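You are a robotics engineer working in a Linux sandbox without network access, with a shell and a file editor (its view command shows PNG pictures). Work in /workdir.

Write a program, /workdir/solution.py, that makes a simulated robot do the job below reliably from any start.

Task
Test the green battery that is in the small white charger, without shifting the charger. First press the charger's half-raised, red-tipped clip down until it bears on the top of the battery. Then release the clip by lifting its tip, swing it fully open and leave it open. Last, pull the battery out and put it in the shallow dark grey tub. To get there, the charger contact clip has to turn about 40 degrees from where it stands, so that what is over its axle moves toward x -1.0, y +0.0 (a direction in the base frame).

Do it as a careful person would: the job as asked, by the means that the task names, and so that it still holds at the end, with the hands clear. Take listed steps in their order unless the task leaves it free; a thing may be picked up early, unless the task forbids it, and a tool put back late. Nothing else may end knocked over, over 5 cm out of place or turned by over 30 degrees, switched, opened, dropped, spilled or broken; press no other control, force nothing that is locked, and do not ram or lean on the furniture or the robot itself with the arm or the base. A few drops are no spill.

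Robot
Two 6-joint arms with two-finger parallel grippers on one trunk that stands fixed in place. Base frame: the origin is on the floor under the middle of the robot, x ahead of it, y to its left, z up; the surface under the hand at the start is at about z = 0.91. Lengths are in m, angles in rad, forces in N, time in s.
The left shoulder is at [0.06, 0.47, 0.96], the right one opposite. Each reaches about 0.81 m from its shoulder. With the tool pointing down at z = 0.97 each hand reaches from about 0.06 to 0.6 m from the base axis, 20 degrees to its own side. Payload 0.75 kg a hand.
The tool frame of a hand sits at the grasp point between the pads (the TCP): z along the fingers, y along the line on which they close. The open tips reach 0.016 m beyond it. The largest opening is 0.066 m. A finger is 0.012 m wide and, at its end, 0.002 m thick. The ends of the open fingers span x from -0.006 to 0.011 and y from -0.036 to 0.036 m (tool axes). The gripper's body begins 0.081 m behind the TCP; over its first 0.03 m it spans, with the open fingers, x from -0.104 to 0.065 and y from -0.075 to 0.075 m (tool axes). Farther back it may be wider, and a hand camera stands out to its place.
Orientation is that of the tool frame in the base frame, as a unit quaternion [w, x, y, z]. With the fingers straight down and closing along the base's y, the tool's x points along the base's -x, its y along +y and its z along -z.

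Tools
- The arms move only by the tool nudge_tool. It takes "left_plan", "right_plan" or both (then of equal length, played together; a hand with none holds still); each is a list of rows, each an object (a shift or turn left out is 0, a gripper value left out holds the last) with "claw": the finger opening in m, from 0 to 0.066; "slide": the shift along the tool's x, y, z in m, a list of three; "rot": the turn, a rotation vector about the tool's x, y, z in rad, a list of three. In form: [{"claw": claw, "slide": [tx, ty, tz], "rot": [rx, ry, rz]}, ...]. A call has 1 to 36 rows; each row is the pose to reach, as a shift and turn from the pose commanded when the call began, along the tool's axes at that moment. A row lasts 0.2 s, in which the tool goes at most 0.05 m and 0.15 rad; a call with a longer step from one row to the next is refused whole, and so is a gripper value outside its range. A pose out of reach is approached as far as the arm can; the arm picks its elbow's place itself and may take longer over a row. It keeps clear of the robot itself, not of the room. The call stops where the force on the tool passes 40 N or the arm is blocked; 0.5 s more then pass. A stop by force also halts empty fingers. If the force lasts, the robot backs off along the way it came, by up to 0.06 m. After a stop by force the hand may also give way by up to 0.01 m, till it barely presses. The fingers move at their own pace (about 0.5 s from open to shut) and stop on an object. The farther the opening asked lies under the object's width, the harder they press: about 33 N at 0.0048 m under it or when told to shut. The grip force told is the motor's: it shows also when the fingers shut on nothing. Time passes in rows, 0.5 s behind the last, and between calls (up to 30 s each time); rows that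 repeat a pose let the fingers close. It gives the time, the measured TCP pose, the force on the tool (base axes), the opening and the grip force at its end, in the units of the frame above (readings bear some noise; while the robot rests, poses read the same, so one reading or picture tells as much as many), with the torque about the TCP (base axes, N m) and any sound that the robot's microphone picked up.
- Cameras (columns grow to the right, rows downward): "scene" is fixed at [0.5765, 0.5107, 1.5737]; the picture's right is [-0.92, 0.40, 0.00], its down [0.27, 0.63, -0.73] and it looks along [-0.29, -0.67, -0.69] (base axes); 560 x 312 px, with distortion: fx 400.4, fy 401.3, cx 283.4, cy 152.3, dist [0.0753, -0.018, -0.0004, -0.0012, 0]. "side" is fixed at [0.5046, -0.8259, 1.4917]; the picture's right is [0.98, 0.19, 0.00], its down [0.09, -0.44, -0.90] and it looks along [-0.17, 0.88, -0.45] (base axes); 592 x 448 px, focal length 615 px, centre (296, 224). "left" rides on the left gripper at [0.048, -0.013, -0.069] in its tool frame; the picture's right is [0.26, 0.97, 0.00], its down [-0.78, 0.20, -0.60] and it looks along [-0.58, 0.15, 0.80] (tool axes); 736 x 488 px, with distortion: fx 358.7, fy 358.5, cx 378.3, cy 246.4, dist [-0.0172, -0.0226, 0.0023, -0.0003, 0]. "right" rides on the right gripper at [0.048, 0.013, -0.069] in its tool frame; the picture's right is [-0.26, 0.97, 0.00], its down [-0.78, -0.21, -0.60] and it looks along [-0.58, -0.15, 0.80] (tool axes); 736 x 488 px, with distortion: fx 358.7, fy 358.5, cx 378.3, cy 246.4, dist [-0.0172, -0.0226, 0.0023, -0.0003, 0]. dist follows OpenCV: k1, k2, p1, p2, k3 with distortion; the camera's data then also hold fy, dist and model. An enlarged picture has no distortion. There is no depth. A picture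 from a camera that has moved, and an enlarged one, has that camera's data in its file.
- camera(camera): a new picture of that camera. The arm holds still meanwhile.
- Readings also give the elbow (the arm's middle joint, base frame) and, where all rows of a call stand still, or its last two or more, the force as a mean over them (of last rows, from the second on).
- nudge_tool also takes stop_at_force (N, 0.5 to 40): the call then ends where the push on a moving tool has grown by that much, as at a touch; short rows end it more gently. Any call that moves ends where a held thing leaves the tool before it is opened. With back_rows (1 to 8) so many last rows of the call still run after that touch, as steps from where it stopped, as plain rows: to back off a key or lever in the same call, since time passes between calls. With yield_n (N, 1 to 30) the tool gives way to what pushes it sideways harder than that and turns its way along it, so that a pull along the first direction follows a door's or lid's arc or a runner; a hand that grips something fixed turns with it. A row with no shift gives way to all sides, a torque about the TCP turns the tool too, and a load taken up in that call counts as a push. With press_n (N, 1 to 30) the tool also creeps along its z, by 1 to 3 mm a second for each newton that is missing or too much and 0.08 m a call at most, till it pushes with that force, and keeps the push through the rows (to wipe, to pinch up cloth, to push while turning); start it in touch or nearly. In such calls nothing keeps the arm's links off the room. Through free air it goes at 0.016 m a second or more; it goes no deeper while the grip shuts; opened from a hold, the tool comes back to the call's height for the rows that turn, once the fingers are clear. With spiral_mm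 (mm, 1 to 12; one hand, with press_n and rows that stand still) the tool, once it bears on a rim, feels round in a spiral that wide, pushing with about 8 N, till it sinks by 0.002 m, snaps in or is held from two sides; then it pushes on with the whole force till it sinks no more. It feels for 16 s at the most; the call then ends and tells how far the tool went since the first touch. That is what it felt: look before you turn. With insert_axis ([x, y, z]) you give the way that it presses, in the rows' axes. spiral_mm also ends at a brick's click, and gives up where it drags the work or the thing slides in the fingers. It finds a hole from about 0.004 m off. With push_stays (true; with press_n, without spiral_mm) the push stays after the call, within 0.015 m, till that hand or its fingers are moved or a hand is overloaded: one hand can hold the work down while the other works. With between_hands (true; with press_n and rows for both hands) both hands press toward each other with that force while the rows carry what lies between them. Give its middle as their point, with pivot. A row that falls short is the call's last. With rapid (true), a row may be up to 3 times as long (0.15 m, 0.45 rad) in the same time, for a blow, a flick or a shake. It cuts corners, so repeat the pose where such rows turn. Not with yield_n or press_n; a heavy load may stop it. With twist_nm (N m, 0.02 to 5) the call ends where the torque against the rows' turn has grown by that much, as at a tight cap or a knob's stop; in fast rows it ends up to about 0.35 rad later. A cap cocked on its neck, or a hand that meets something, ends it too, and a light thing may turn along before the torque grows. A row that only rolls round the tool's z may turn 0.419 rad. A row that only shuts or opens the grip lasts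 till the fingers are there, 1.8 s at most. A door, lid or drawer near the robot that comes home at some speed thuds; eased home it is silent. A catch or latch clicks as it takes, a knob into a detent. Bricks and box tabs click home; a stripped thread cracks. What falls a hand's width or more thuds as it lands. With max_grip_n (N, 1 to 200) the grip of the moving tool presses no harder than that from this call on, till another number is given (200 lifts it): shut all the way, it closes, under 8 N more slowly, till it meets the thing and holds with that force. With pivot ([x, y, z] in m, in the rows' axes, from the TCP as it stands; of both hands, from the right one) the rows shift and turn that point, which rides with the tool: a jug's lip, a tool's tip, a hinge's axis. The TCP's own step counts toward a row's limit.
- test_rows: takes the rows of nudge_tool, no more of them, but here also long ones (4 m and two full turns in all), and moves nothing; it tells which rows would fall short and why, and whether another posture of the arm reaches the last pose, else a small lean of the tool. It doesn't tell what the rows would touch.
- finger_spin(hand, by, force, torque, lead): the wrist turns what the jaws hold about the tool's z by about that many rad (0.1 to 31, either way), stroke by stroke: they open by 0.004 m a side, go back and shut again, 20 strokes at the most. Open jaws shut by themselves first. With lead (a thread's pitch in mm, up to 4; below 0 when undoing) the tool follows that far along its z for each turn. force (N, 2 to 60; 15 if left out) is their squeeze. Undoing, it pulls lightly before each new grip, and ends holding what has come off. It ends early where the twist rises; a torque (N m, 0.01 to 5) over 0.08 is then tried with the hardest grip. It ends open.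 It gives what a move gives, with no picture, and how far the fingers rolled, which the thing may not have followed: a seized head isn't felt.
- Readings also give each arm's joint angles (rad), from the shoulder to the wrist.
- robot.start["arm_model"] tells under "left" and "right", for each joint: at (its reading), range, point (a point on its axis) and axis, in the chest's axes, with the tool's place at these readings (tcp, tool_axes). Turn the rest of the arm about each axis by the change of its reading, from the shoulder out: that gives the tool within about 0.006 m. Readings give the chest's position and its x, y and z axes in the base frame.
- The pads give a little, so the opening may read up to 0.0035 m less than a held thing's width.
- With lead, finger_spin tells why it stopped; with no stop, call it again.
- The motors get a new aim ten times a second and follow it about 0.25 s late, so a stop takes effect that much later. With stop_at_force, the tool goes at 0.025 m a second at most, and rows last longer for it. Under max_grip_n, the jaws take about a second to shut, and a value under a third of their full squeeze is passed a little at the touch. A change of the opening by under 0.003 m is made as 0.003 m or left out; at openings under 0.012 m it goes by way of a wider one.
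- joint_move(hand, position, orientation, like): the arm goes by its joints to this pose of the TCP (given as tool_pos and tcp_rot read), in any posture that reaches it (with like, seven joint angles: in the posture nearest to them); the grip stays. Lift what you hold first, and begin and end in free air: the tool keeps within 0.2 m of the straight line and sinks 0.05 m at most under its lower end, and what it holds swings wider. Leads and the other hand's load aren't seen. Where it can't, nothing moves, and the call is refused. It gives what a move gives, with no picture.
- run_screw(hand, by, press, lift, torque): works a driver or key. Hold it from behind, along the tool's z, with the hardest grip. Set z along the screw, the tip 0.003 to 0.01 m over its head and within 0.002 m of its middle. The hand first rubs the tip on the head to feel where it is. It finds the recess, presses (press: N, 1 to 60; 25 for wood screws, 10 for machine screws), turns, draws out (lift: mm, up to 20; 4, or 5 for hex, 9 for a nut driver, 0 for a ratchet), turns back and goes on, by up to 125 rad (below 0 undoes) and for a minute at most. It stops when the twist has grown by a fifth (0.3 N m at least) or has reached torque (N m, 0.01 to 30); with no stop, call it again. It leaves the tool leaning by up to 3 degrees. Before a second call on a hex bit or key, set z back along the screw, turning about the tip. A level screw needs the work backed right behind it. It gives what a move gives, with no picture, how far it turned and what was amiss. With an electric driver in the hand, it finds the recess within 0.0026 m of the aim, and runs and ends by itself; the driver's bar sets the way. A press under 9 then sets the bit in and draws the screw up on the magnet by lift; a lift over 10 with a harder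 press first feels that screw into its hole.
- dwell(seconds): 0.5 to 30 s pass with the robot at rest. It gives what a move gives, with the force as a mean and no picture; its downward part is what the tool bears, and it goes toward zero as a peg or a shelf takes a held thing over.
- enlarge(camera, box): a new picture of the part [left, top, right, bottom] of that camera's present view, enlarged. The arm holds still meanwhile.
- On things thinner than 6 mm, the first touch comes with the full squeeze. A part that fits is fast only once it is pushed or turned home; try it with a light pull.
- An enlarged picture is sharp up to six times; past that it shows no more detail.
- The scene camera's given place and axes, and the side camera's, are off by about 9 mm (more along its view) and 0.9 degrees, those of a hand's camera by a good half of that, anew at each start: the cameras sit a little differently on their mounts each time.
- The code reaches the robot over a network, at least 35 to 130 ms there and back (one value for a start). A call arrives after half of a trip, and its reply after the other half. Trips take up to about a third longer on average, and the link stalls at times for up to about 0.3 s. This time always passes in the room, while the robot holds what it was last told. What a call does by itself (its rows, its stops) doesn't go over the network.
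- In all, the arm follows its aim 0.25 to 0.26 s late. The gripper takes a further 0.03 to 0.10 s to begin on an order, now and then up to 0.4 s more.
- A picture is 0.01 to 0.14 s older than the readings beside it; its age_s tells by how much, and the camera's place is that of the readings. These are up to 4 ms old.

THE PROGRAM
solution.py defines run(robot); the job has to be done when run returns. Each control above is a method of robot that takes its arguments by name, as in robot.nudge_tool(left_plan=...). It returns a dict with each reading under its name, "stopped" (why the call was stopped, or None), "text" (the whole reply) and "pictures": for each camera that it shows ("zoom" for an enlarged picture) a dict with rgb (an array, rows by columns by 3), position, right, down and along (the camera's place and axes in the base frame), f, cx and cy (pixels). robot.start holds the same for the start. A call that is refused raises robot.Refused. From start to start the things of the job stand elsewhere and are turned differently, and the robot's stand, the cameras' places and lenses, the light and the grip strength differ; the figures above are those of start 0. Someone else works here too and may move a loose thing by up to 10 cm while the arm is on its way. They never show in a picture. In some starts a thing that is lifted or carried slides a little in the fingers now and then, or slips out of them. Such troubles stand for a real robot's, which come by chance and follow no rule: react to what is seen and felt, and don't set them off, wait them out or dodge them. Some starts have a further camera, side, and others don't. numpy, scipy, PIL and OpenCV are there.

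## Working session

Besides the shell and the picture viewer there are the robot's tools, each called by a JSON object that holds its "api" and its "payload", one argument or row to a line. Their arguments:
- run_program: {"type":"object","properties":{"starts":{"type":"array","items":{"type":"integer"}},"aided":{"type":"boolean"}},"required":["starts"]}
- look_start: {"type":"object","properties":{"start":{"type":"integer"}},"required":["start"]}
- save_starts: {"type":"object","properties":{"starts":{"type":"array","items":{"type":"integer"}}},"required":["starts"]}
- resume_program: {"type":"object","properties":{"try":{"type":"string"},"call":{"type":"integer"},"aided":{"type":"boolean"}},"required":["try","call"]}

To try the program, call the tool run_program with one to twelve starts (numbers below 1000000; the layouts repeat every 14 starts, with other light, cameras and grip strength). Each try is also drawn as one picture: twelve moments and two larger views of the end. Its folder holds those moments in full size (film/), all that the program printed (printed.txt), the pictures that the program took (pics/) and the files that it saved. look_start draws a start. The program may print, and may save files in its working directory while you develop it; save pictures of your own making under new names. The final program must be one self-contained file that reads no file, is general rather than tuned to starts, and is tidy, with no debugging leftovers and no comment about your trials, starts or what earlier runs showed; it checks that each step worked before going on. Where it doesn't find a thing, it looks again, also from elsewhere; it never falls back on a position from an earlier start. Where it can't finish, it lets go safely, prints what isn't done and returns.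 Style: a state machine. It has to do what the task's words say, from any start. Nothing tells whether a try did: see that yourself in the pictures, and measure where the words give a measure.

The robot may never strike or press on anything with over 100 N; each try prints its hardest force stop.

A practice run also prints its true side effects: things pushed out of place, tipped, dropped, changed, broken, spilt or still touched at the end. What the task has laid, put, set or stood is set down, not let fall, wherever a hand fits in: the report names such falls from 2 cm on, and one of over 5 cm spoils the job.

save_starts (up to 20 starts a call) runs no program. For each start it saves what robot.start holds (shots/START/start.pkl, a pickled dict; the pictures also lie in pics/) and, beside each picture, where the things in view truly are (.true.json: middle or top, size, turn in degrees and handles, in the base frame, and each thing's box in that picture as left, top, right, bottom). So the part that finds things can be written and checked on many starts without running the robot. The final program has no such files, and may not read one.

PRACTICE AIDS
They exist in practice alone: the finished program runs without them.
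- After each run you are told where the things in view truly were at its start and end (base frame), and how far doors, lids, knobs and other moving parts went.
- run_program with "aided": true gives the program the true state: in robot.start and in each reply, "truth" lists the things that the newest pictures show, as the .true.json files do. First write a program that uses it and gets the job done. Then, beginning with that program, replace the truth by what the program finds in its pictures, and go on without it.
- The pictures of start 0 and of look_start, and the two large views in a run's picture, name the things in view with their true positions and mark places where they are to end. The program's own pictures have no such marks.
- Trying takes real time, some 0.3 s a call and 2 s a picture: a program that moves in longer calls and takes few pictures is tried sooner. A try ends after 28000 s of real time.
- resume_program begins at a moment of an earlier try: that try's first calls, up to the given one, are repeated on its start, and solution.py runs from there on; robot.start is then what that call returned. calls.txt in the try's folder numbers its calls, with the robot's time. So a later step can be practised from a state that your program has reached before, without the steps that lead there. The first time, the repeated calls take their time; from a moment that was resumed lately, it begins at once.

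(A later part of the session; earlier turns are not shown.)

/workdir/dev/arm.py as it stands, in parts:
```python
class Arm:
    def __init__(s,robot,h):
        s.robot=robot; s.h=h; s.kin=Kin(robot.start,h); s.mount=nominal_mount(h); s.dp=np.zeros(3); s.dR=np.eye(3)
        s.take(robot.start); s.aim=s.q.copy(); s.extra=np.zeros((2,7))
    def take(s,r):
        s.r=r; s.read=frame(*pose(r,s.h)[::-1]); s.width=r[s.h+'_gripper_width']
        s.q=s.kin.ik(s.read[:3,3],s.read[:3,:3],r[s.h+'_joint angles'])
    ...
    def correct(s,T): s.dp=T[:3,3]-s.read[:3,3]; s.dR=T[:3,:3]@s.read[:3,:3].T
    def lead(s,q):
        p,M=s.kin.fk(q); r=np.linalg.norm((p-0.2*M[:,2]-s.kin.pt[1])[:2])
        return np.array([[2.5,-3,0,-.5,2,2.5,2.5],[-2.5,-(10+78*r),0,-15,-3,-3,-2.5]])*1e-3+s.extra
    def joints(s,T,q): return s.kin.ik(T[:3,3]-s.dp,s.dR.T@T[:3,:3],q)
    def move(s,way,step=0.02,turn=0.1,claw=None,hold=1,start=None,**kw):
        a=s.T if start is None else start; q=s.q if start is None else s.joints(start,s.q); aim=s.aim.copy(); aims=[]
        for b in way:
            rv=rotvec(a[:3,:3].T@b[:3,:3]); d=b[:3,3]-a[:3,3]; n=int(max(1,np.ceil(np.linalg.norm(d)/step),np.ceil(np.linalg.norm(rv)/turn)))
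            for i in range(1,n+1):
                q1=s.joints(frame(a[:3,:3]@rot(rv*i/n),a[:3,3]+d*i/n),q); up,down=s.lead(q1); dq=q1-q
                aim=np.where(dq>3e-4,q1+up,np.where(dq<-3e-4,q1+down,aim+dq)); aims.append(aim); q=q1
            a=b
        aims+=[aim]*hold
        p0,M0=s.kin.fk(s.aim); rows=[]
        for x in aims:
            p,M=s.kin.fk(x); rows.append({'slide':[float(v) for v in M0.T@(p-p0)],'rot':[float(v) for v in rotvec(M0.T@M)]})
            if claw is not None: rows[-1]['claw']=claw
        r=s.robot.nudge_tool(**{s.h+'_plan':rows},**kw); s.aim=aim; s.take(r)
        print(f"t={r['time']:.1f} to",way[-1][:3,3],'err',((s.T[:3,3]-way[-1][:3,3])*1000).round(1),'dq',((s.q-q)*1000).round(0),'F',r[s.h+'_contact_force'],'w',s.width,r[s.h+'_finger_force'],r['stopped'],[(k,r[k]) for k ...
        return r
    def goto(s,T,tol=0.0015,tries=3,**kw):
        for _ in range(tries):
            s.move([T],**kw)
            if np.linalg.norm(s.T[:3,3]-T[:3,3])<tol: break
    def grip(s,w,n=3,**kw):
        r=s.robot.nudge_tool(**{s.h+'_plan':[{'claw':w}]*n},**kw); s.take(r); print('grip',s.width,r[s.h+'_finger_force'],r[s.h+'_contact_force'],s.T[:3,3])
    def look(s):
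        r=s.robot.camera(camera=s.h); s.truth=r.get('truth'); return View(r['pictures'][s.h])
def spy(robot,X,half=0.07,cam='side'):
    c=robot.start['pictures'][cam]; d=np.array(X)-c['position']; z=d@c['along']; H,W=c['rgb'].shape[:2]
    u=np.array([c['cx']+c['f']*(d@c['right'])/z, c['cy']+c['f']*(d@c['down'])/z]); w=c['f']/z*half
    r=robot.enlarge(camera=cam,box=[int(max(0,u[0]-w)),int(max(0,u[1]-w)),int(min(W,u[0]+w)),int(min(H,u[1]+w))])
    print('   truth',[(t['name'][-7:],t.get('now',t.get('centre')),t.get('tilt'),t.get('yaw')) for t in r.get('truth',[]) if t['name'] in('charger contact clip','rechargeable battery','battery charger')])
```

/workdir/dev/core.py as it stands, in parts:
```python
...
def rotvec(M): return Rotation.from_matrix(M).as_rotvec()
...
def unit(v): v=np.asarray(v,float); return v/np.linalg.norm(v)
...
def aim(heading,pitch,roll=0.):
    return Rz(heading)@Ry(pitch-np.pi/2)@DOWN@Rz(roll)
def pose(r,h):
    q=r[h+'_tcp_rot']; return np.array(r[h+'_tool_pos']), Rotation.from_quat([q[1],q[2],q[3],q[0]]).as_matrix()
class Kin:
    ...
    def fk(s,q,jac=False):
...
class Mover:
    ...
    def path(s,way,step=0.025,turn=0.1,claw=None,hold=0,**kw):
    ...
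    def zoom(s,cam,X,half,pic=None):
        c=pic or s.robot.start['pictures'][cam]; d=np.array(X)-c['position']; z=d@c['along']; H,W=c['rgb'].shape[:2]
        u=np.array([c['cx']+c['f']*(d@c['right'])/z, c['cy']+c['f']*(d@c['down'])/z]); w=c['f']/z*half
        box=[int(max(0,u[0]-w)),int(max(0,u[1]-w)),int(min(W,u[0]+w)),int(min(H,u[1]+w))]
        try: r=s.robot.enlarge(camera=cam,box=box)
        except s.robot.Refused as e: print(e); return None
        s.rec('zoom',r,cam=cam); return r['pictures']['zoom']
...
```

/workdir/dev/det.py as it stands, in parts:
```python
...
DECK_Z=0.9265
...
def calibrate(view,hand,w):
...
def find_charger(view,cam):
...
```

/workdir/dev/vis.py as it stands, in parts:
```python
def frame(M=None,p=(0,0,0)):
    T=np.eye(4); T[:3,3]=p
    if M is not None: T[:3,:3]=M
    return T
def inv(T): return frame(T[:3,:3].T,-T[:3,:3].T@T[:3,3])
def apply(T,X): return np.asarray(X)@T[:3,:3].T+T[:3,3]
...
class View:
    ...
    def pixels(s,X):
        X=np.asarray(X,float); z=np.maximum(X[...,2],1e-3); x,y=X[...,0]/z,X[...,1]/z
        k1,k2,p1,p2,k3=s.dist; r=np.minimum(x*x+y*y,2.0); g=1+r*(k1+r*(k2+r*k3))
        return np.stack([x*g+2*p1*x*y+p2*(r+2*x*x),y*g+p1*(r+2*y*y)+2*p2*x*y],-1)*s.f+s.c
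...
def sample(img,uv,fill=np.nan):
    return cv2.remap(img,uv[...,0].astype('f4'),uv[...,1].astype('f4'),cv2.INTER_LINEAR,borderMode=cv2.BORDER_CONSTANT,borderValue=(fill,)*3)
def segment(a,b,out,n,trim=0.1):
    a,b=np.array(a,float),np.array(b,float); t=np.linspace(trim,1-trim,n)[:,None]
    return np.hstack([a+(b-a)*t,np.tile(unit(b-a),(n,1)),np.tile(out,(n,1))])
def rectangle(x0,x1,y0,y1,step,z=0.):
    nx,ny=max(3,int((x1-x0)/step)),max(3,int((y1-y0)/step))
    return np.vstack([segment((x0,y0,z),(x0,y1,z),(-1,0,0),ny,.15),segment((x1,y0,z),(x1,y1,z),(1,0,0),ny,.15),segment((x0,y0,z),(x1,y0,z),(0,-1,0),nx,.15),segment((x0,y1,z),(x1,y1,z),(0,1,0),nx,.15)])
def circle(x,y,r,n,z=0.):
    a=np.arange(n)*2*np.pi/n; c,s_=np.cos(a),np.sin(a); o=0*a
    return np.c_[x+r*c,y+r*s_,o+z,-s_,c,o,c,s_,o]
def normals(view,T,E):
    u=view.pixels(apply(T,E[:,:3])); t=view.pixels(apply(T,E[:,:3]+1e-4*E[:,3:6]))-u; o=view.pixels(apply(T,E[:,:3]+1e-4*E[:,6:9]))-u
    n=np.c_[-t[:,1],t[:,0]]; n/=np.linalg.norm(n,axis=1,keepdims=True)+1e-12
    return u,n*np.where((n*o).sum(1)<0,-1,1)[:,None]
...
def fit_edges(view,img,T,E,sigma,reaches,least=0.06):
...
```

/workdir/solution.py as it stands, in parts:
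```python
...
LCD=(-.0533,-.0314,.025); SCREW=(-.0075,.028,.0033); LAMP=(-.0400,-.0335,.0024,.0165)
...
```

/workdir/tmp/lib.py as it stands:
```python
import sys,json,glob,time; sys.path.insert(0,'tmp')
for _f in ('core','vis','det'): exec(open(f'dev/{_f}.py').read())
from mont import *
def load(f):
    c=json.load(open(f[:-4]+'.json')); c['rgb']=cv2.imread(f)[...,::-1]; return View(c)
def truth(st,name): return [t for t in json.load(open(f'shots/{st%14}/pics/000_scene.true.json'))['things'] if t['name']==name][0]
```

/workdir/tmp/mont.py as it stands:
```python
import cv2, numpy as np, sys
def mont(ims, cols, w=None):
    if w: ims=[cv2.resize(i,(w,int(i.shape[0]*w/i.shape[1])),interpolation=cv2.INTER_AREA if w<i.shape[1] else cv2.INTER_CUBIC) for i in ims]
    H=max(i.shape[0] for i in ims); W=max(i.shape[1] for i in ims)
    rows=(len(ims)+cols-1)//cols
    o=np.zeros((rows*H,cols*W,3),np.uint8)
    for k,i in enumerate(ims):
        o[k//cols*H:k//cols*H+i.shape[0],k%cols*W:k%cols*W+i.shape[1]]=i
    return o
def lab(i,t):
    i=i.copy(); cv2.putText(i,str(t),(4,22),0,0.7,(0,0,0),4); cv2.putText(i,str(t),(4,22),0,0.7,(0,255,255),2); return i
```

{"api": "run_program", "payload": {
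  "starts": [0],
  "aided": true
}}

```text
start 0: the program crashed; ended at 77 s after 70 calls; force stops 0; side effects: charger is still touched; charger clip is still touched; picture: runs/007_start0/film.png
truly, at the start (base frame, m): charger contact clip middle [0.533, 0.16, 1.008], turned to 45.0 degrees (shut -4.0, open 100.0); rechargeable battery middle [0.538, 0.16, 0.955], turned 90.0 degrees; battery tub top [0.506, -0.104, 0.914], turned -14.0 degrees; teal hand towel middle [0.479, -0.369, 0.913], its own corners [[0.634, -0.517, 0.913], [0.636, -0.235, 0.914], [0.333, -0.227, 0.913], [0.33, -0.509, 0.915]], 100% lying open; battery charger middle [0.525, 0.16, 0.949], turned -90.0 degrees; white hand towel middle [0.479, -0.699, 0.913], its own corners [[0.634, -0.847, 0.913], [0.636, -0.565, 0.913], [0.333, -0.557, 0.913], [0.33, -0.839, 0.915]], 100% lying open; empty can middle [0.42, 0.55, 0.967], turned 56.0 degrees
truly, at the end (base frame, m): charger contact clip middle [0.548, 0.192, 1.021], turned to 100.0 degrees (shut -4.0, open 100.0); rechargeable battery middle [0.521, 0.178, 0.96], turned 110.0 degrees; battery tub top [0.506, -0.104, 0.914], turned -14.0 degrees; battery charger middle [0.509, 0.173, 0.954], turned -70.0 degrees; battery charger cord middle [0.784, 0.184, 0.942]; battery tub middle [0.506, -0.104, 0.92], turned -14.0 degrees; teal hand towel middle [0.479, -0.369, 0.913], its own corners [[0.634, -0.517, 0.913], [0.636, -0.235, 0.914], [0.333, -0.227, 0.913], [0.33, -0.509, 0.915]], 100% lying open; dehumidifier tank middle [0.689, 0.46, 0.98], turned 0.0 degrees; empty can middle [0.42, 0.55, 0.967], turned 56.0 degrees; white hand towel middle [0.479, -0.699, 0.913], its own corners [[0.634, -0.847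, 0.913], [0.636, -0.565, 0.913], [0.333, -0.557, 0.913], [0.33, -0.839, 0.915]], 100% lying open; dehumidifier middle [0.735, 0.46, 1.1], turned -90.0 degrees; empty can middle [0.42, 0.64, 0.967], turned -101.0 degrees; battery charger plug middle [0.929, 0.16, 1.095], turned -90.0 degrees; dehumidifier power button middle [0.71, 0.41, 1.292], slid to -0.0 (shut 0.0, open 0.003)
truly, parts that move: charger contact clip turns from -4 (shut) to 100 (open) degrees: 45 at the start, -0.4 to 100 on the way, 100 at the end; dehumidifier power button slides from 0 (shut) to 3 (open) mm: -0 at the start, -0 to -0 on the way, -0 at the end; battery charger socket switch turns from -9 (shut) to 9 (open) degrees: 9 at the start, 9 to 9 on the way, 9 at the end
('charger', [0.533, 0.16, 0.949], 0, -90.0)]
t=56.6 to [0.4929 0.16   1.0424] err [-0.6 -0.3  8.3] dq [  2. -12.   0.  -5.  -1.   1.   7.] F [13.6, -13.5, -0.3] w 0.0031 0.1 None []
   truth [('ct clip', 98.3, None, None), ('battery', [0.546, 0.16, 0.955], 0, 90.0), ('charger', [0.533, 0.16, 0.949], 0, -90.0)]
t=58.2 to [0.478  0.16   1.0065] err [-0.9 -1.5  7.7] dq [  1. -13.   0.  -7.  14.  -3. -11.] F [-10.5, 12.4, -3.0] w 0.066 0.0 None []
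sight (np.float64(0.5833333333333334), 0.33341554654083233) [-6.5823  9.4216 -5.8237] [-2.0688  2.6793  2.6624]
t=59.8 to [0.505  0.16   0.9923] err [-0.6 -1.1  8.5] dq [  2. -11.   0. -10.  12.   8.  -5.] F [-12.9, 11.4, -0.7] w 0.066 0.0 None []
t=60.8 to [0.505  0.16   0.9923] err [ 0.5 -1.5  8.8] dq [ -1. -10.   0. -13.  15.   2. -10.] F [0.3, 0.5, 5.1] w 0.066 0.0 None []
t=61.9 to [0.505  0.16   0.9923] err [ 0.3 -2.   8.7] dq [  2. -10.   0.  -9.   1.   0.   0.] F [2.0, -2.1, 6.9] w 0.066 0.0 None []
sight None [-6.5823  9.4216 -5.8237] [-2.0688  2.6793  2.6624]
t=64.7 to [0.535  0.16   0.9723] err [ 0.8 -1.   8.4] dq [  0. -11.   0.  -6.  -0.  -1.  -4.] F [-13.4, 12.3, -0.5] w 0.066 0.1 None []
t=65.9 to [0.535  0.16   0.9723] err [0.8 0.8 6.1] dq [-1. -7.  0. -7.  6.  7. -3.] F [0.1, -0.9, 4.6] w 0.066 0.0 None []
t=67.2 to [0.535  0.16   0.9723] err [-0.7 -1.3  5.6] dq [ 3. -7.  0. -6.  9.  6. -7.] F [-7.0, 8.3, 1.2] w 0.066 0.0 None []
sight (np.float64(0.5666666666666667), 0.5720426768074782) [-169.5283   67.4538  -28.8507] [  5.433    0.5671 -82.0727]
t=75.8 to [0.535  0.16   0.9723] err [-196.1  109.4  -52.1] dq [ -2. -32.   0. -12. -13.  -3.  11.] F [-0.1, 2.0, 11.5] w 0.066 0.1 None []
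Traceback (most recent call last):
  File "solution.py", line 259, in run
    a.goto(at(0,.040,M,G),step=.005,tol=.001); see()
    ~~~~~~^^^^^^^^^^^^^^^^^^^^^^^^^^^^^^^^^^^
  File "solution.py", line 211, in goto
    s.move([T],**kw)
    ~~~~~~^^^^^^^^^^
  File "solution.py", line 206, in move
    r=s.robot.nudge_tool(**{s.h+'_plan':rows},**kw); s.aim=aim; s.take(r)
Refused: the rows must be a list of 1 to 36 entries
```

```bash
cd /workdir; d=$(ls -d runs/* | tail -1); grep -v "^right\|^chest\|^left" $d/printed.txt | sed 's/  */ /g; s/None, None//g; s/None \[\]//' | cut -c1-200; python3 -c "
import sys,glob; sys.path.insert(0,'tmp')
from mont import *
cv2.imwrite('tmp/a.png',mont([lab(cv2.imread(f),f[-12:-9]) for f in sorted(glob.glob('$d/pics/*zoom.png'))],6,320))
"
```

```text
t=3.2 to [0.458 0.16 1.0365] err [-0.8 -0.8 8.5] dq [ 1. -12. 0. -10. 7. 5. -3.] F [0.5, -3.4, 6.8] w 0.066 0.0 
sight (np.float64(0.8083333333333333), 0.2248308340637216) [-0.5127 5.5734 -4.4214] [-2.3044 2.6265 1.9358]
t=4.9 to [0.478 0.16 1.0065] err [-1.8 0.1 6.5] dq [ 2. -13. 0. -2. 6. 6. -2.] F [-1.7, 0.4, 4.2] w 0.066 0.1 
t=5.9 to [0.478 0.16 1.0065] err [-1.8 0.2 6.2] dq [ 2. -13. 0. -1. 6. 5. -1.] F [-2.6, 1.0, 4.3] w 0.066 0.1 
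t=7.0 to [0.478 0.16 1.0065] err [-1.7 0.1 5.8] dq [ 2. -12. 0. -0. 5. 4. -2.] F [-2.0, 1.0, 3.6] w 0.066 0.0 
sight (np.float64(0.8583333333333333), 0.24909836427516494) [ 0.1236 7.1564 -4.8019] [-2.2267 2.4323 2.2307]
grip 0.0039 0.0 [-0.8, 0.0, 4.3] [0.4777 0.1616 1.0123]
t=11.8 to [0.5297 0.16 1.0434] err [-0.5 -0.6 7. ] dq [ 1. -5. 0. -15. 8. 12. -5.] F [-15.8, 13.0, -4.9] w 0.0039 0.0 
 truth [('ct clip', 45.0, ), ('battery', [0.538, 0.16, 0.955], 0, 90.0), ('charger', [0.525, 0.16, 0.949], 0, -90.0)]
t=14.2 to [0.5119 0.16 1.029 ] err [-0.4 -0.3 8.5] dq [ 1. -10. 0. -11. 6. 8. 0.] F [16.4, -16.2, 4.6] w 0.0039 0.0 
 truth [('ct clip', 35.7, ), ('battery', [0.538, 0.16, 0.955], 0, 90.0), ('charger', [0.525, 0.16, 0.949], 0, -90.0)]
t=16.2 to [0.5056 0.16 1.0172] err [ 0.6 -0.1 8.5] dq [ -1. -11. 0. -7. 3. 0. 1.] F [15.1, -16.0, 2.3] w 0.0039 0.1 
 truth [('ct clip', 22.5, ), ('battery', [0.538, 0.16, 0.955], 0, 90.0), ('charger', [0.525, 0.16, 0.949], 0, -90.0)]
t=18.0 to [0.5032 0.16 1.0086] err [ 0.1 -0.2 8. ] dq [ -0. -11. 0. -6. 3. 2. -5.] F [2.6, -2.7, 6.6] w 0.0039 0.1 
 truth [('ct clip', 12.0, ), ('battery', [0.538, 0.16, 0.955], 0, 90.0), ('charger', [0.525, 0.16, 0.949], 0, -90.0)]
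t=19.6 to [0.5025 0.16 1.0041] err [ 0.1 -0.9 8.4] dq [ -1. -12. 0. -6. 6. -2. -4.] F [2.8, -2.1, 7.7] w 0.0039 0.1 
 truth [('ct clip', 0.2, ), ('battery', [0.537, 0.16, 0.955], 0, 90.0), ('charger', [0.525, 0.16, 0.949], 0, -90.0)]
t=21.2 to [0.5023 0.16 1.0006] err [ 0.2 -1. 8. ] dq [ 1. -9. 0. -10. 2. 5. 3.] F [1.8, -2.4, 7.4] w 0.0039 0.0 
 truth [('ct clip', 0.2, ), ('battery', [0.537, 0.16, 0.955], 0, 90.0), ('charger', [0.525, 0.16, 0.949], 0, -90.0)]
t=22.8 to [0.5023 0.16 0.997 ] err [ 0.5 -1. 8.2] dq [ 2. -9. 0. -8. -3. 3. 8.] F [0.8, -3.1, 6.6] w 0.0039 0.0 
 truth [('ct clip', -0.0, ), ('battery', [0.537, 0.16, 0.955], 0, 90.0), ('charger', [0.525, 0.16, 0.949], 0, -90.0)]
t=24.4 to [0.5026 0.16 0.9934] err [ 0.9 -1.1 11.5] dq [ 0. -13. 0. -14. 4. 6. -9.] F [-2.8, 1.9, 5.9] w 0.0039 0.0 
 truth [('ct clip', -0.4, ), ('battery', [0.538, 0.16, 0.955], 0, 90.0), ('charger', [0.525, 0.16, 0.949], 0, -90.0)]
time: 24.4
t=26.2 to [0.4985 0.16 1.0236] err [-0.9 -0.2 8.6] dq [ 1. -16. 0. 0. -0. -4. 4.] F [1.2, 0.3, -9.3] w 0.0039 0.0 
 truth [('ct clip', 0.1, ), ('battery', [0.538, 0.16, 0.955], 0, 90.0), ('charger', [0.525, 0.16, 0.949], 0, -90.0)]
t=27.6 to [0.468 0.16 1.0065] err [ 0. -1.1 9.5] dq [ 1. -11. 0. -12. 5. 7. -7.] F [14.6, -14.6, 1.5] w 0.0658 0.1 
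 truth [('ct clip', 0.1, ), ('battery', [0.538, 0.16, 0.955], 0, 90.0), ('charger', [0.525, 0.16, 0.949], 0, -90.0)]
sight (np.float64(0.4166666666666667), 0.394216812489281) [ 0.1236 7.1564 -4.8019] [-2.2267 2.4323 2.2307]
t=29.6 to [0.463 0.16 0.9865] err [-0.1 -2.1 8.8] dq [ 2. -13. 0. -12. 15. -1. -9.] F [2.8, -0.6, 6.0] w 0.0658 0.1 
sight (np.float64(0.4166666666666667), 0.5526237990422249) [ 0.1236 7.1564 -4.8019] [-2.2267 2.4323 2.2307]
t=31.1 to [0.468 0.16 0.9715] err [-0.3 -2.2 8. ] dq [ 3. -12. 0. -7. 4. -0. -2.] F [0.9, -3.2, 5.1] w 0.0658 0.1 
t=32.1 to [0.468 0.16 0.9715] err [-0.4 -2. 7.6] dq [ 3. -12. 0. -6. 3. -0. 0.] F [-0.5, -3.1, 5.3] w 0.0658 0.0 
t=33.1 to [0.468 0.16 0.9715] err [-0.2 -1.9 7.2] dq [ 3. -11. 0. -7. 6. 1. -3.] F [-0.1, -2.4, 4.4] w 0.0658 0.0 
sight None [ 0.1236 7.1564 -4.8019] [-2.2267 2.4323 2.2307]
grip 0.0031 0.2 [-0.3, 0.3, 4.0] [0.4676 0.1584 0.9771]
t=36.3 to [0.4729 0.16 0.9759] err [ 0.1 -2.3 6.7] dq [ 2. -9. 0. -10. 10. -1. -11.] F [-9.0, 11.5, -0.1] w 0.0031 0.1 
t=38.2 to [0.4939 0.16 0.9759] err [-0.4 -2.5 8.2] dq [ 3. -12. 0. -7. 5. -1. 4.] F [-12.6, 10.3, 1.6] w 0.0031 0.0 
 truth [('ct clip', 0.3, ), ('battery', [0.545, 0.16, 0.955], 0, 90.0), ('charger', [0.533, 0.16, 0.949], 0, -90.0)]
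t=39.8 to [0.4931 0.16 0.9822] err [ 0.7 -1.7 7.8] dq [ -1. -11. 0. -10. 13. -4. -10.] F [1.9, -2.1, -7.7] w 0.0031 0.0 
 truth [('ct clip', 5.7, ), ('battery', [0.545, 0.16, 0.955], 0, 90.0), ('charger', [0.533, 0.16, 0.949], 0, -90.0)]
t=41.3 to [0.4932 0.16 0.9917] err [ 0.2 -1.8 8.7] dq [ 0. -13. 0. -7. 5. -6. -6.] F [0.4, 0.8, -8.8] w 0.0031 0.1 
 truth [('ct clip', 14.6, ), ('battery', [0.546, 0.16, 0.955], 0, 90.0), ('charger', [0.533, 0.16, 0.949], 0, -90.0)]
t=43.3 to [0.4973 0.16 1.0068] err [-0.2 -0.6 7.7] dq [ 1. -11. 0. -9. 14. 3. -13.] F [0.4, 0.5, -9.4] w 0.0031 0.1 
 truth [('ct clip', 28.5, ), ('battery', [0.546, 0.16, 0.955], 0, 90.0), ('charger', [0.533, 0.16, 0.949], 0, -90.0)]
t=45.7 to [0.5093 0.16 1.0236] err [-0.4 -0.3 7.2] dq [ 1. -9. 0. -10. 12. 6. -7.] F [-11.2, 11.3, -2.5] w 0.0031 0.0 
 truth [('ct clip', 48.5, ), ('battery', [0.546, 0.16, 0.955], 0, 90.0), ('charger', [0.533, 0.16, 0.949], 0, -90.0)]
t=47.9 to [0.5252 0.16 1.0336] err [-0.9 0.3 7.2] dq [ 1. -12. 0. -5. 11. 4. -3.] F [-12.5, 11.9, -2.2] w 0.0031 0.0 
 truth [('ct clip', 67.2, ), ('battery', [0.546, 0.16, 0.955], 0, 90.0), ('charger', [0.533, 0.16, 0.949], 0, -90.0)]
t=49.6 to [0.5377 0.16 1.0366] err [-0.2 1.1 7. ] dq [ -2. -12. 0. -1. 4. -2. -1.] F [-11.9, 10.9, -2.2] w 0.0031 0.1 
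 truth [('ct clip', 80.8, ), ('battery', [0.546, 0.16, 0.955], 0, 90.0), ('charger', [0.533, 0.16, 0.949], 0, -90.0)]
t=51.2 to [0.5462 0.16 1.0368] err [-0.8 -0. 7.7] dq [ 1. -11. 0. -6. 9. 3. -4.] F [-12.9, 12.1, -2.2] w 0.0031 0.0 
 truth [('ct clip', 89.0, ), ('battery', [0.546, 0.16, 0.955], 0, 90.0), ('charger', [0.533, 0.16, 0.949], 0, -90.0)]
t=52.6 to [0.5505 0.16 1.0364] err [-0.7 0.1 8. ] dq [ 1. -11. 0. -8. 14. 4. -12.] F [-13.2, 10.5, -0.8] w 0.0031 0.0 
 truth [('ct clip', 93.4, ), ('battery', [0.546, 0.16, 0.955], 0, 90.0), ('charger', [0.533, 0.16, 0.949], 0, -90.0)]
t=54.2 to [0.5547 0.16 1.0355] err [-0.2 0.5 9.6] dq [ -2. -15. 0. -5. 9. -3. -2.] F [-10.2, 8.3, 0.9] w 0.0031 0.0 
 truth [('ct clip', 98.3, ), ('battery', [0.546, 0.16, 0.955], 0, 90.0), ('charger', [0.533, 0.16, 0.949], 0, -90.0)]
t=56.6 to [0.4929 0.16 1.0424] err [-0.6 -0.3 8.3] dq [ 2. -12. 0. -5. -1. 1. 7.] F [13.6, -13.5, -0.3] w 0.0031 0.1 
 truth [('ct clip', 98.3, ), ('battery', [0.546, 0.16, 0.955], 0, 90.0), ('charger', [0.533, 0.16, 0.949], 0, -90.0)]
t=58.2 to [0.478 0.16 1.0065] err [-0.9 -1.5 7.7] dq [ 1. -13. 0. -7. 14. -3. -11.] F [-10.5, 12.4, -3.0] w 0.066 0.0 
sight (np.float64(0.5833333333333334), 0.33341554654083233) [-6.5823 9.4216 -5.8237] [-2.0688 2.6793 2.6624]
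t=59.8 to [0.505 0.16 0.9923] err [-0.6 -1.1 8.5] dq [ 2. -11. 0. -10. 12. 8. -5.] F [-12.9, 11.4, -0.7] w 0.066 0.0 
t=60.8 to [0.505 0.16 0.9923] err [ 0.5 -1.5 8.8] dq [ -1. -10. 0. -13. 15. 2. -10.] F [0.3, 0.5, 5.1] w 0.066 0.0 
t=61.9 to [0.505 0.16 0.9923] err [ 0.3 -2. 8.7] dq [ 2. -10. 0. -9. 1. 0. 0.] F [2.0, -2.1, 6.9] w 0.066 0.0 
sight None [-6.5823 9.4216 -5.8237] [-2.0688 2.6793 2.6624]
t=64.7 to [0.535 0.16 0.9723] err [ 0.8 -1. 8.4] dq [ 0. -11. 0. -6. -0. -1. -4.] F [-13.4, 12.3, -0.5] w 0.066 0.1 
t=65.9 to [0.535 0.16 0.9723] err [0.8 0.8 6.1] dq [-1. -7. 0. -7. 6. 7. -3.] F [0.1, -0.9, 4.6] w 0.066 0.0 
t=67.2 to [0.535 0.16 0.9723] err [-0.7 -1.3 5.6] dq [ 3. -7. 0. -6. 9. 6. -7.] F [-7.0, 8.3, 1.2] w 0.066 0.0 
sight (np.float64(0.5666666666666667), 0.5720426768074782) [-169.5283 67.4538 -28.8507] [ 5.433 0.5671 -82.0727]
t=75.8 to [0.535 0.16 0.9723] err [-196.1 109.4 -52.1] dq [ -2. -32. 0. -12. -13. -3. 11.] F [-0.1, 2.0, 11.5] w 0.066 0.1 
Traceback (most recent call last):
 File "solution.py", line 259, in run
 a.goto(at(0,.040,M,G),step=.005,tol=.001); see()
 ~~~~~~^^^^^^^^^^^^^^^^^^^^^^^^^^^^^^^^^^^
 File "solution.py", line 211, in goto
 s.move([T],**kw)
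 ~~~~~~^^^^^^^^^^
 File "solution.py", line 206, in move
 r=s.robot.nudge_tool(**{s.h+'_plan':rows},**kw); s.aim=aim; s.take(r)
Refused: the rows must be a list of 1 to 36 entries
```

View /workdir/tmp/a.png

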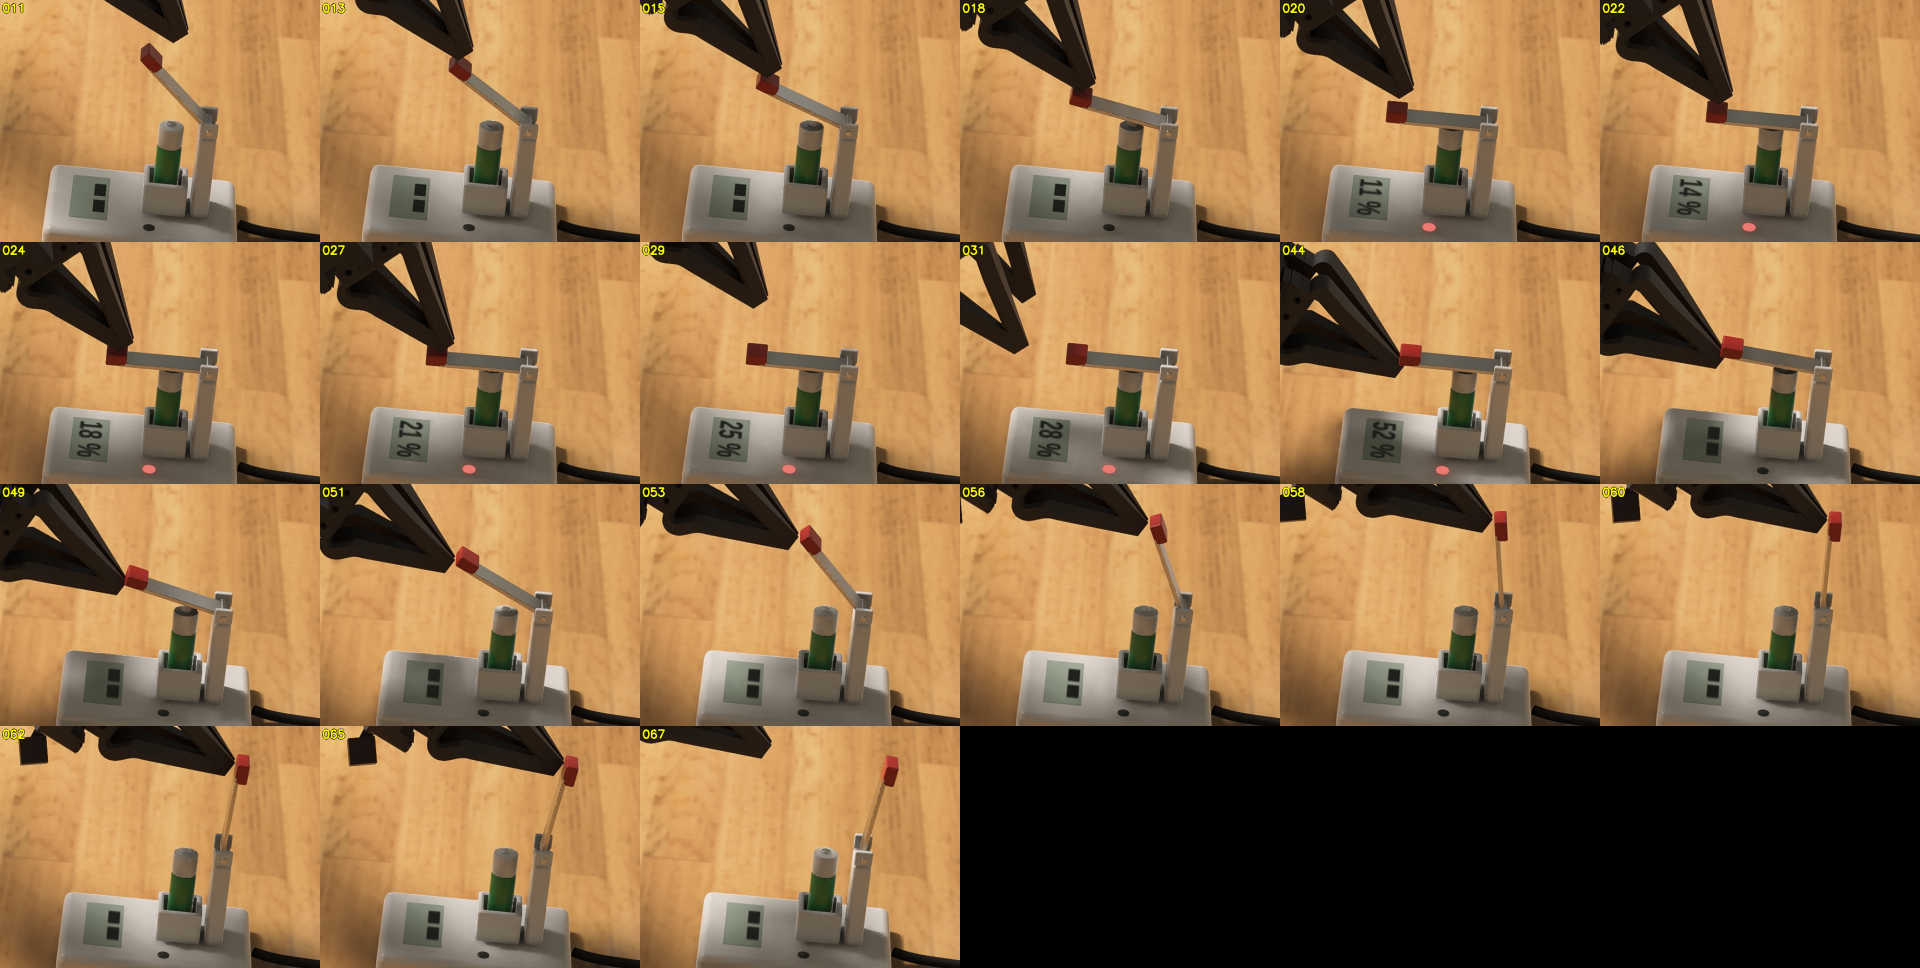

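```bash
cd /workdir
python3 -c "
import sys,glob; sys.path.insert(0,'tmp')
from mont import *
cv2.imwrite('tmp/a.png',mont([lab(cv2.imread(f),f[-12:-9]) for f in sorted(glob.glob('runs/007_start0/pics/*left.png'))[1:]],3,600))
"
```

```text
(no output)
```

View /workdir/tmp/a.png

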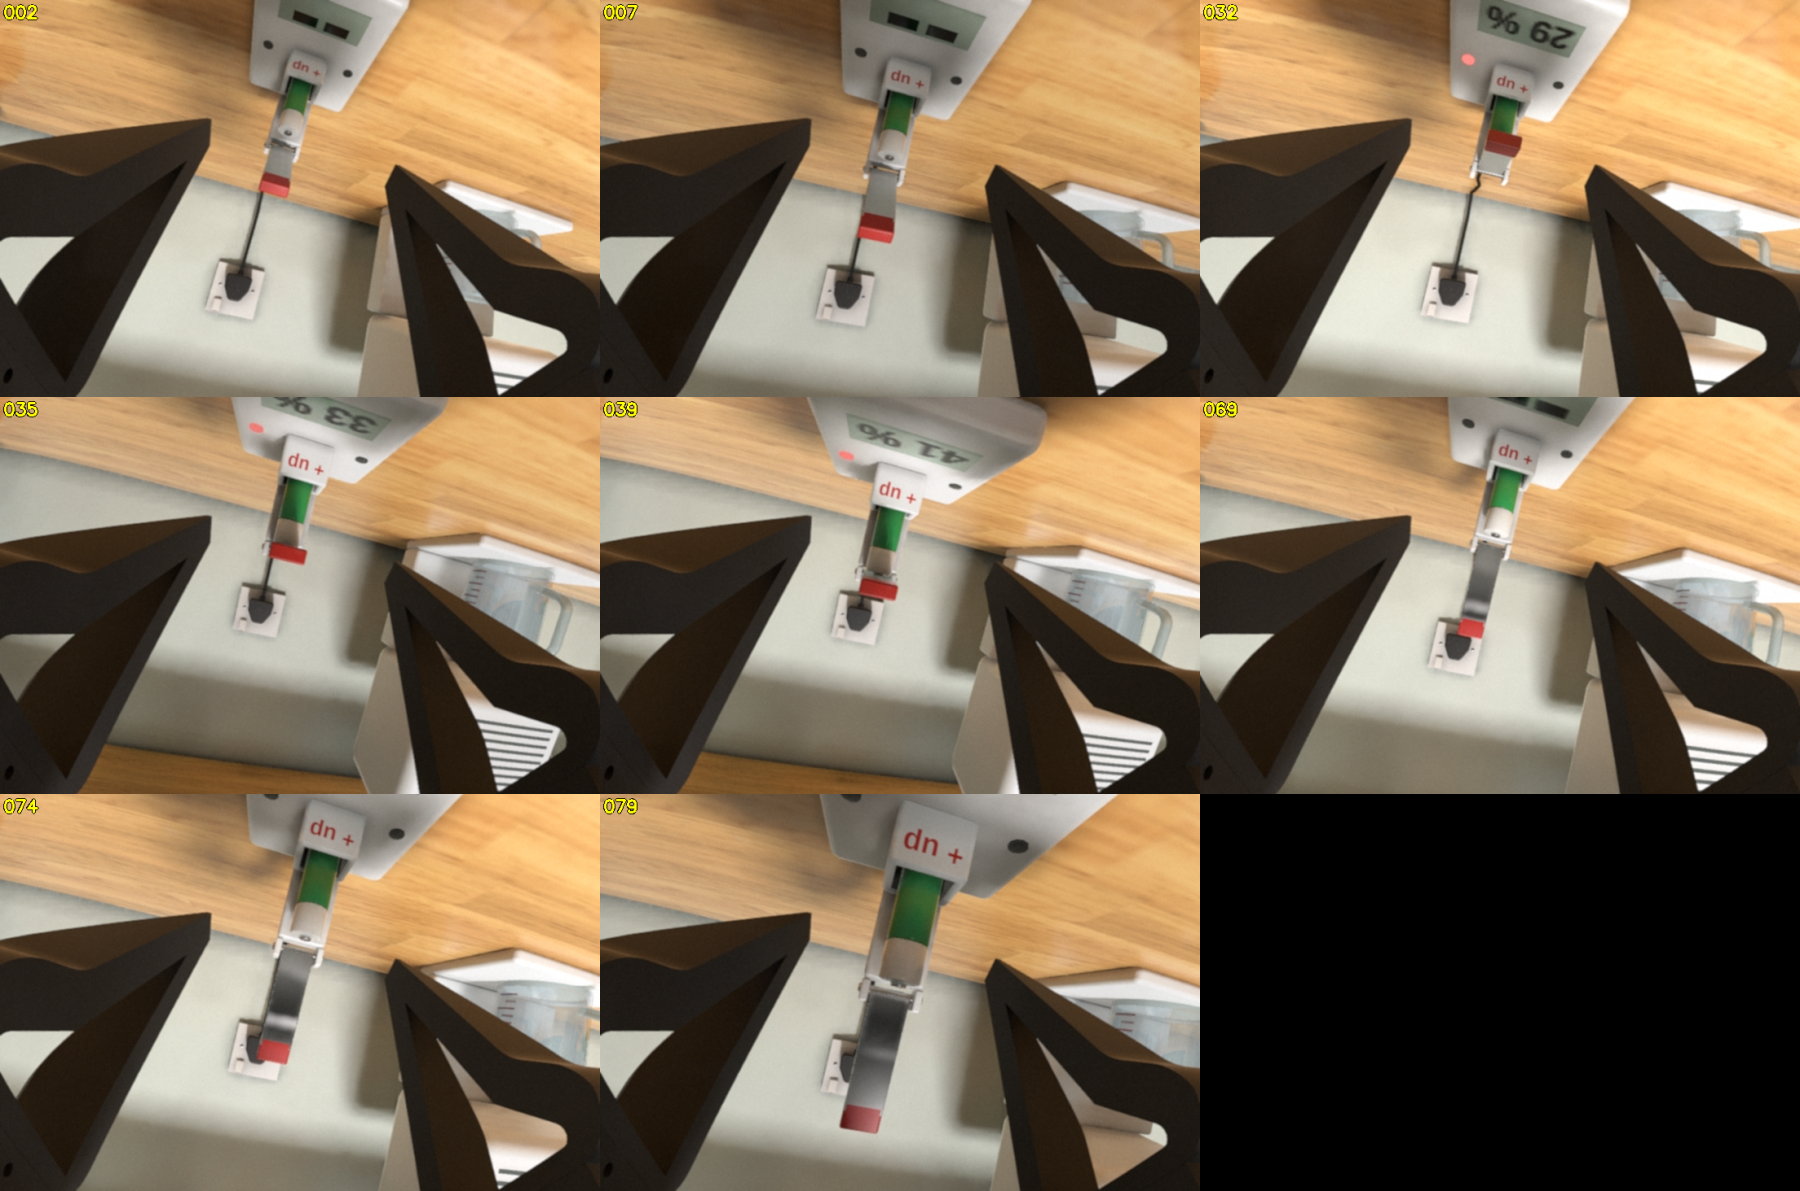

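```bash
cd /workdir; cat >> dev/det.py <<'E'
def paleness(view,blur=0.7): return cv2.GaussianBlur(view.rgb.min(2).astype('f4'),(0,0),blur)
def ungreen(view,blur=0.8):
    c=cv2.GaussianBlur(view.rgb.astype('f4'),(0,0),blur)
    return 100-100*np.clip((c[...,1]-np.maximum(c[...,0],c[...,2]))/(c[...,1]+20),0,0.5)*1.6
def shift_search(view,img,T,E,span,step):
    u,n=normals(view,T,E); X=apply(T,E[:,:3]); z=unit(X.mean(0)); x=unit(np.cross([0,1,0],z)); y=np.cross(z,x)
    ax=np.arange(-span,span+1e-6,step); D=np.stack(np.meshgrid(ax,ax,ax[::4]),-1).reshape(-1,3)@np.array([x,y,z]); score=[]
    for part in np.array_split(D,1+len(D)//4000):
        U=view.pixels(X[None]+part[:,None]); a=sample(img,U+1.5*n); b=sample(img,U-1.5*n)
        score.append(np.nan_to_num(np.clip((a-b)/(a+b+10),-.05,.12)).mean(1))
    return frame(None,D[np.argmax(np.concatenate(score))])@T
PANEL=np.vstack([rectangle(LCD[0],LCD[1],-LCD[2],LCD[2],.0025)]+[circle(SCREW[0],y,SCREW[2],12) for y in(SCREW[1],-SCREW[1])])
DASHES=np.vstack([rectangle(LAMP[0],LAMP[1],a,b,.002) for a,b in((LAMP[2],LAMP[3]),(-LAMP[3],-LAMP[2]))])
def band_edges(eye,low=.024):
    a=np.arctan2(eye[1],eye[0]); h=np.arccos(.007/np.hypot(eye[0],eye[1])); E=[]
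    for s in (1,-1):
        o=np.array([np.cos(a+s*h),np.sin(a+s*h),0]); E.append(segment(.007*o+[0,0,low],.007*o+[0,0,.037],o,8,.05))
    t=a+np.linspace(-1,1,9); o=0*t
    E.append(np.c_[.007*np.cos(t),.007*np.sin(t),o+.0385,-np.sin(t),np.cos(t),o,o,o,o+1])
    return np.vstack(E)
def track_charger(view,T,span,turn,dashes=True):
    g=paleness(view); E=np.vstack([PANEL,band_edges(inv(T)[:3,3])]+[DASHES]*dashes)
    T=shift_search(view,g,T,E,span,.001)
    T,good,rms=fit_edges(view,g,T,E,[.005]*3+[turn]*3,(5,3,2,2),.05)
    return T,good.mean(),rms
def track_band(view,T,span=.006):
    g=ungreen(view); E=band_edges(inv(T)[:3,3]); T=shift_search(view,g,T,E,span,.0005)
    T,good,rms=fit_edges(view,g,T,E,[.003]*3+[.002]*3,(5,3,3),.05)
    return T,good.mean(),rms
E
python3 - <<'E'
s=open('dev/arm.py').read()
s=s.replace("s.aim=s.q.copy(); s.extra=np.zeros((2,7))","s.aim=s.q+s.lead0(s.q).mean(0)*0.65; s.extra=np.zeros((2,7))")
s=s.replace("""        s.r=r; s.read=frame(*pose(r,s.h)[::-1]); s.width=r[s.h+'_gripper_width']""","""        s.r=r; s.read=frame(s.kin.fk(r[s.h+'_joint angles'])[1],r[s.h+'_tool_pos']); s.width=r[s.h+'_gripper_width']""")
s=s.replace("    def lead(s,q):","    def lead(s,q): return s.lead0(q)+s.extra\n    def lead0(s,q):").replace("])*1e-3+s.extra","])*1e-3")
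s=s.replace("hold=1,start=None,**kw","hold=2,start=None,learn=True,**kw").replace("aim=s.aim.copy(); aims=[]","aim=s.aim.copy(); aims=[]; sense=np.zeros(7)")
s=s.replace("aims.append(aim); q=q1","aims.append(aim); q=q1; sense=np.where(np.abs(dq)>3e-4,np.sign(dq),sense)")
a=s.index("        p0,M0=s.kin.fk(s.aim); rows=[]"); b=s.index("        print(f\"t=")
s=s[:a]+"""        for i in range(0,len(aims),36):
            p0,M0=s.kin.fk(s.aim); rows=[]
            for x in aims[i:i+36]:
                p,M=s.kin.fk(x); rows.append({'slide':[float(v) for v in M0.T@(p-p0)],'rot':[float(v) for v in rotvec(M0.T@M)]})
                if claw is not None: rows[-1]['claw']=claw
            r=s.robot.nudge_tool(**{s.h+'_plan':rows},**kw); s.aim=x; s.take(r)
        if learn:
            miss=np.clip(q-s.q,-.012,.012); s.extra+=np.array([np.where(sense>0,.6,.3),np.where(sense<0,.6,.3)])*miss*(sense!=0)
"""+s[b:]
s=s.replace("""r['stopped'],[(k,r[k]) for k in r if 'reach' in k or 'sound' in k or 'hear' in k])""","""r['stopped'] or '',*[(k,r[k]) for k in r if not k.startswith(('left_','right_','chest','left joints','right joints')) and k not in('time','text','stopped','truth','pictures')])""")
s=s.replace("""[(t['name'][-7:],t.get('now',t.get('centre')),t.get('tilt'),t.get('yaw')) for t in r.get('truth',[]) if t['name'] in('charger contact clip','rechargeable battery','battery charger')])""","""*[(t['name'][-4:],t['now']) if 'now' in t else (t['name'][-4:],t['centre'],t.get('tilt'),t.get('yaw')) for t in r.get('truth',[]) if t['name'] in('charger contact clip','rechargeable battery','battery charger')])""")
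open('dev/arm.py','w').write(s)
E
cat > dev/exp6.py <<'E'
def run(robot):
    s=robot.start; T={t['name']:t for t in s['truth']}
    b=np.array(T['rechargeable battery']['centre']); d=np.radians
    C=frame(None,[b[0],b[1],DECK_Z]); a=Arm(robot,'left')
    a.mount=calibrate(View(s['pictures']['left']),'left',.066)[0]
    def sight(kind,*args):
        v=a.look(); P=inv(a.T@a.mount)@C
        r=find_charger(v,a.T@a.mount) if kind=='find' else track_band(v,P) if kind=='band' else track_charger(v,P,*args)
        if r and r[1]>.6: a.correct(C@inv(r[0])@inv(a.mount))
        print('sight',kind,r and np.round(r[1:],2),(a.dp*1000).round(1),np.degrees(rotvec(a.dR)).round(2))
    def at(x,z,M,pt=(0,0,0)): return C@frame(M,np.array([x,0,z])-M@pt)
    O=np.array([.020,.0555]); LOW=(.0076,0,.016); UP=(-.0024,0,.016)
    def arc(th,r,n): th=d(th); return O+r*np.array([-np.cos(th),np.sin(th)])+n*np.array([np.sin(th),np.cos(th)])
    see=lambda:spy(robot,b+[-.015,0,.035])
    a.move([at(-.11,.12,aim(0,d(60)))],turn=.08); sight('find')
    M=aim(0,d(35))
    a.move([at(-.14,.08,M)]); sight('track',.012,.03)
    a.goto(at(-.09,.06,M)); sight('track',.006,.01)
    a.move([at(-.05,.115,M,LOW),at(*arc(54,.05,.005),M,LOW)],claw=0.003); a.goto(at(*arc(54,.05,.005),M,LOW))
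    a.move([at(*arc(t,.05,.005),M,LOW) for t in range(50,-4,-5)],step=.005); see()
    a.move([at(-.035,.075,M,LOW),at(-.09,.06,M)],step=.01); a.grip(.066); sight('track',.006,.01,False)
    a.goto(at(-.055,.037,M,UP),claw=.003)
    a.goto(at(-.030,.037,M,UP),step=.005); see()
    a.move([at(-.030,.062,M,UP)],step=.004); see()
    a.move([at(*arc(t,.049,-.001),M,UP) for t in range(15,61,5)],step=.005); see()
    a.move([at(*arc(t,.049,-.001),M,UP) for t in range(65,96,5)],step=.005); see()
    a.move([at(*arc(t,.049,-.001),M,UP) for t in (100,)],step=.005); see()
    a.move([at(-.02,.105,M,UP),at(-.09,.06,M)]); a.grip(.066); sight('track',.006,.01)
    G=(.0025,0,.007)
    a.goto(at(-.03,.045,M,G)); sight('band')
    a.goto(at(0,.040,M,G),step=.005,tol=.001); sight('band')
    a.goto(at(0,.040,M,G),step=.005,tol=.001); see()
    a.grip(0.022); a.grip(0.0,n=5); see(); a.look()
    for z in (.044,.05,.06,.07):
        a.move([at(0,z,M,G)],step=.004,learn=False); see()
    a.look()
E
cat dev/core.py dev/vis.py dev/det.py dev/arm.py dev/exp6.py > solution.py
cat > tmp/show.sh <<'E'
d=${1:-$(ls -d runs/* | tail -1)}; grep -v "^right\|^chest\|^left" $d/printed.txt | sed 's/  */ /g' | cut -c1-170; python3 -c "
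import sys,glob; sys.path.insert(0,'tmp')
from mont import *
cv2.imwrite('tmp/a.png',mont([lab(cv2.imread(f),f[-12:-9]) for f in sorted(glob.glob('$d/pics/*zoom.png'))],6,300))
"
E
```

```text
(no output)
```

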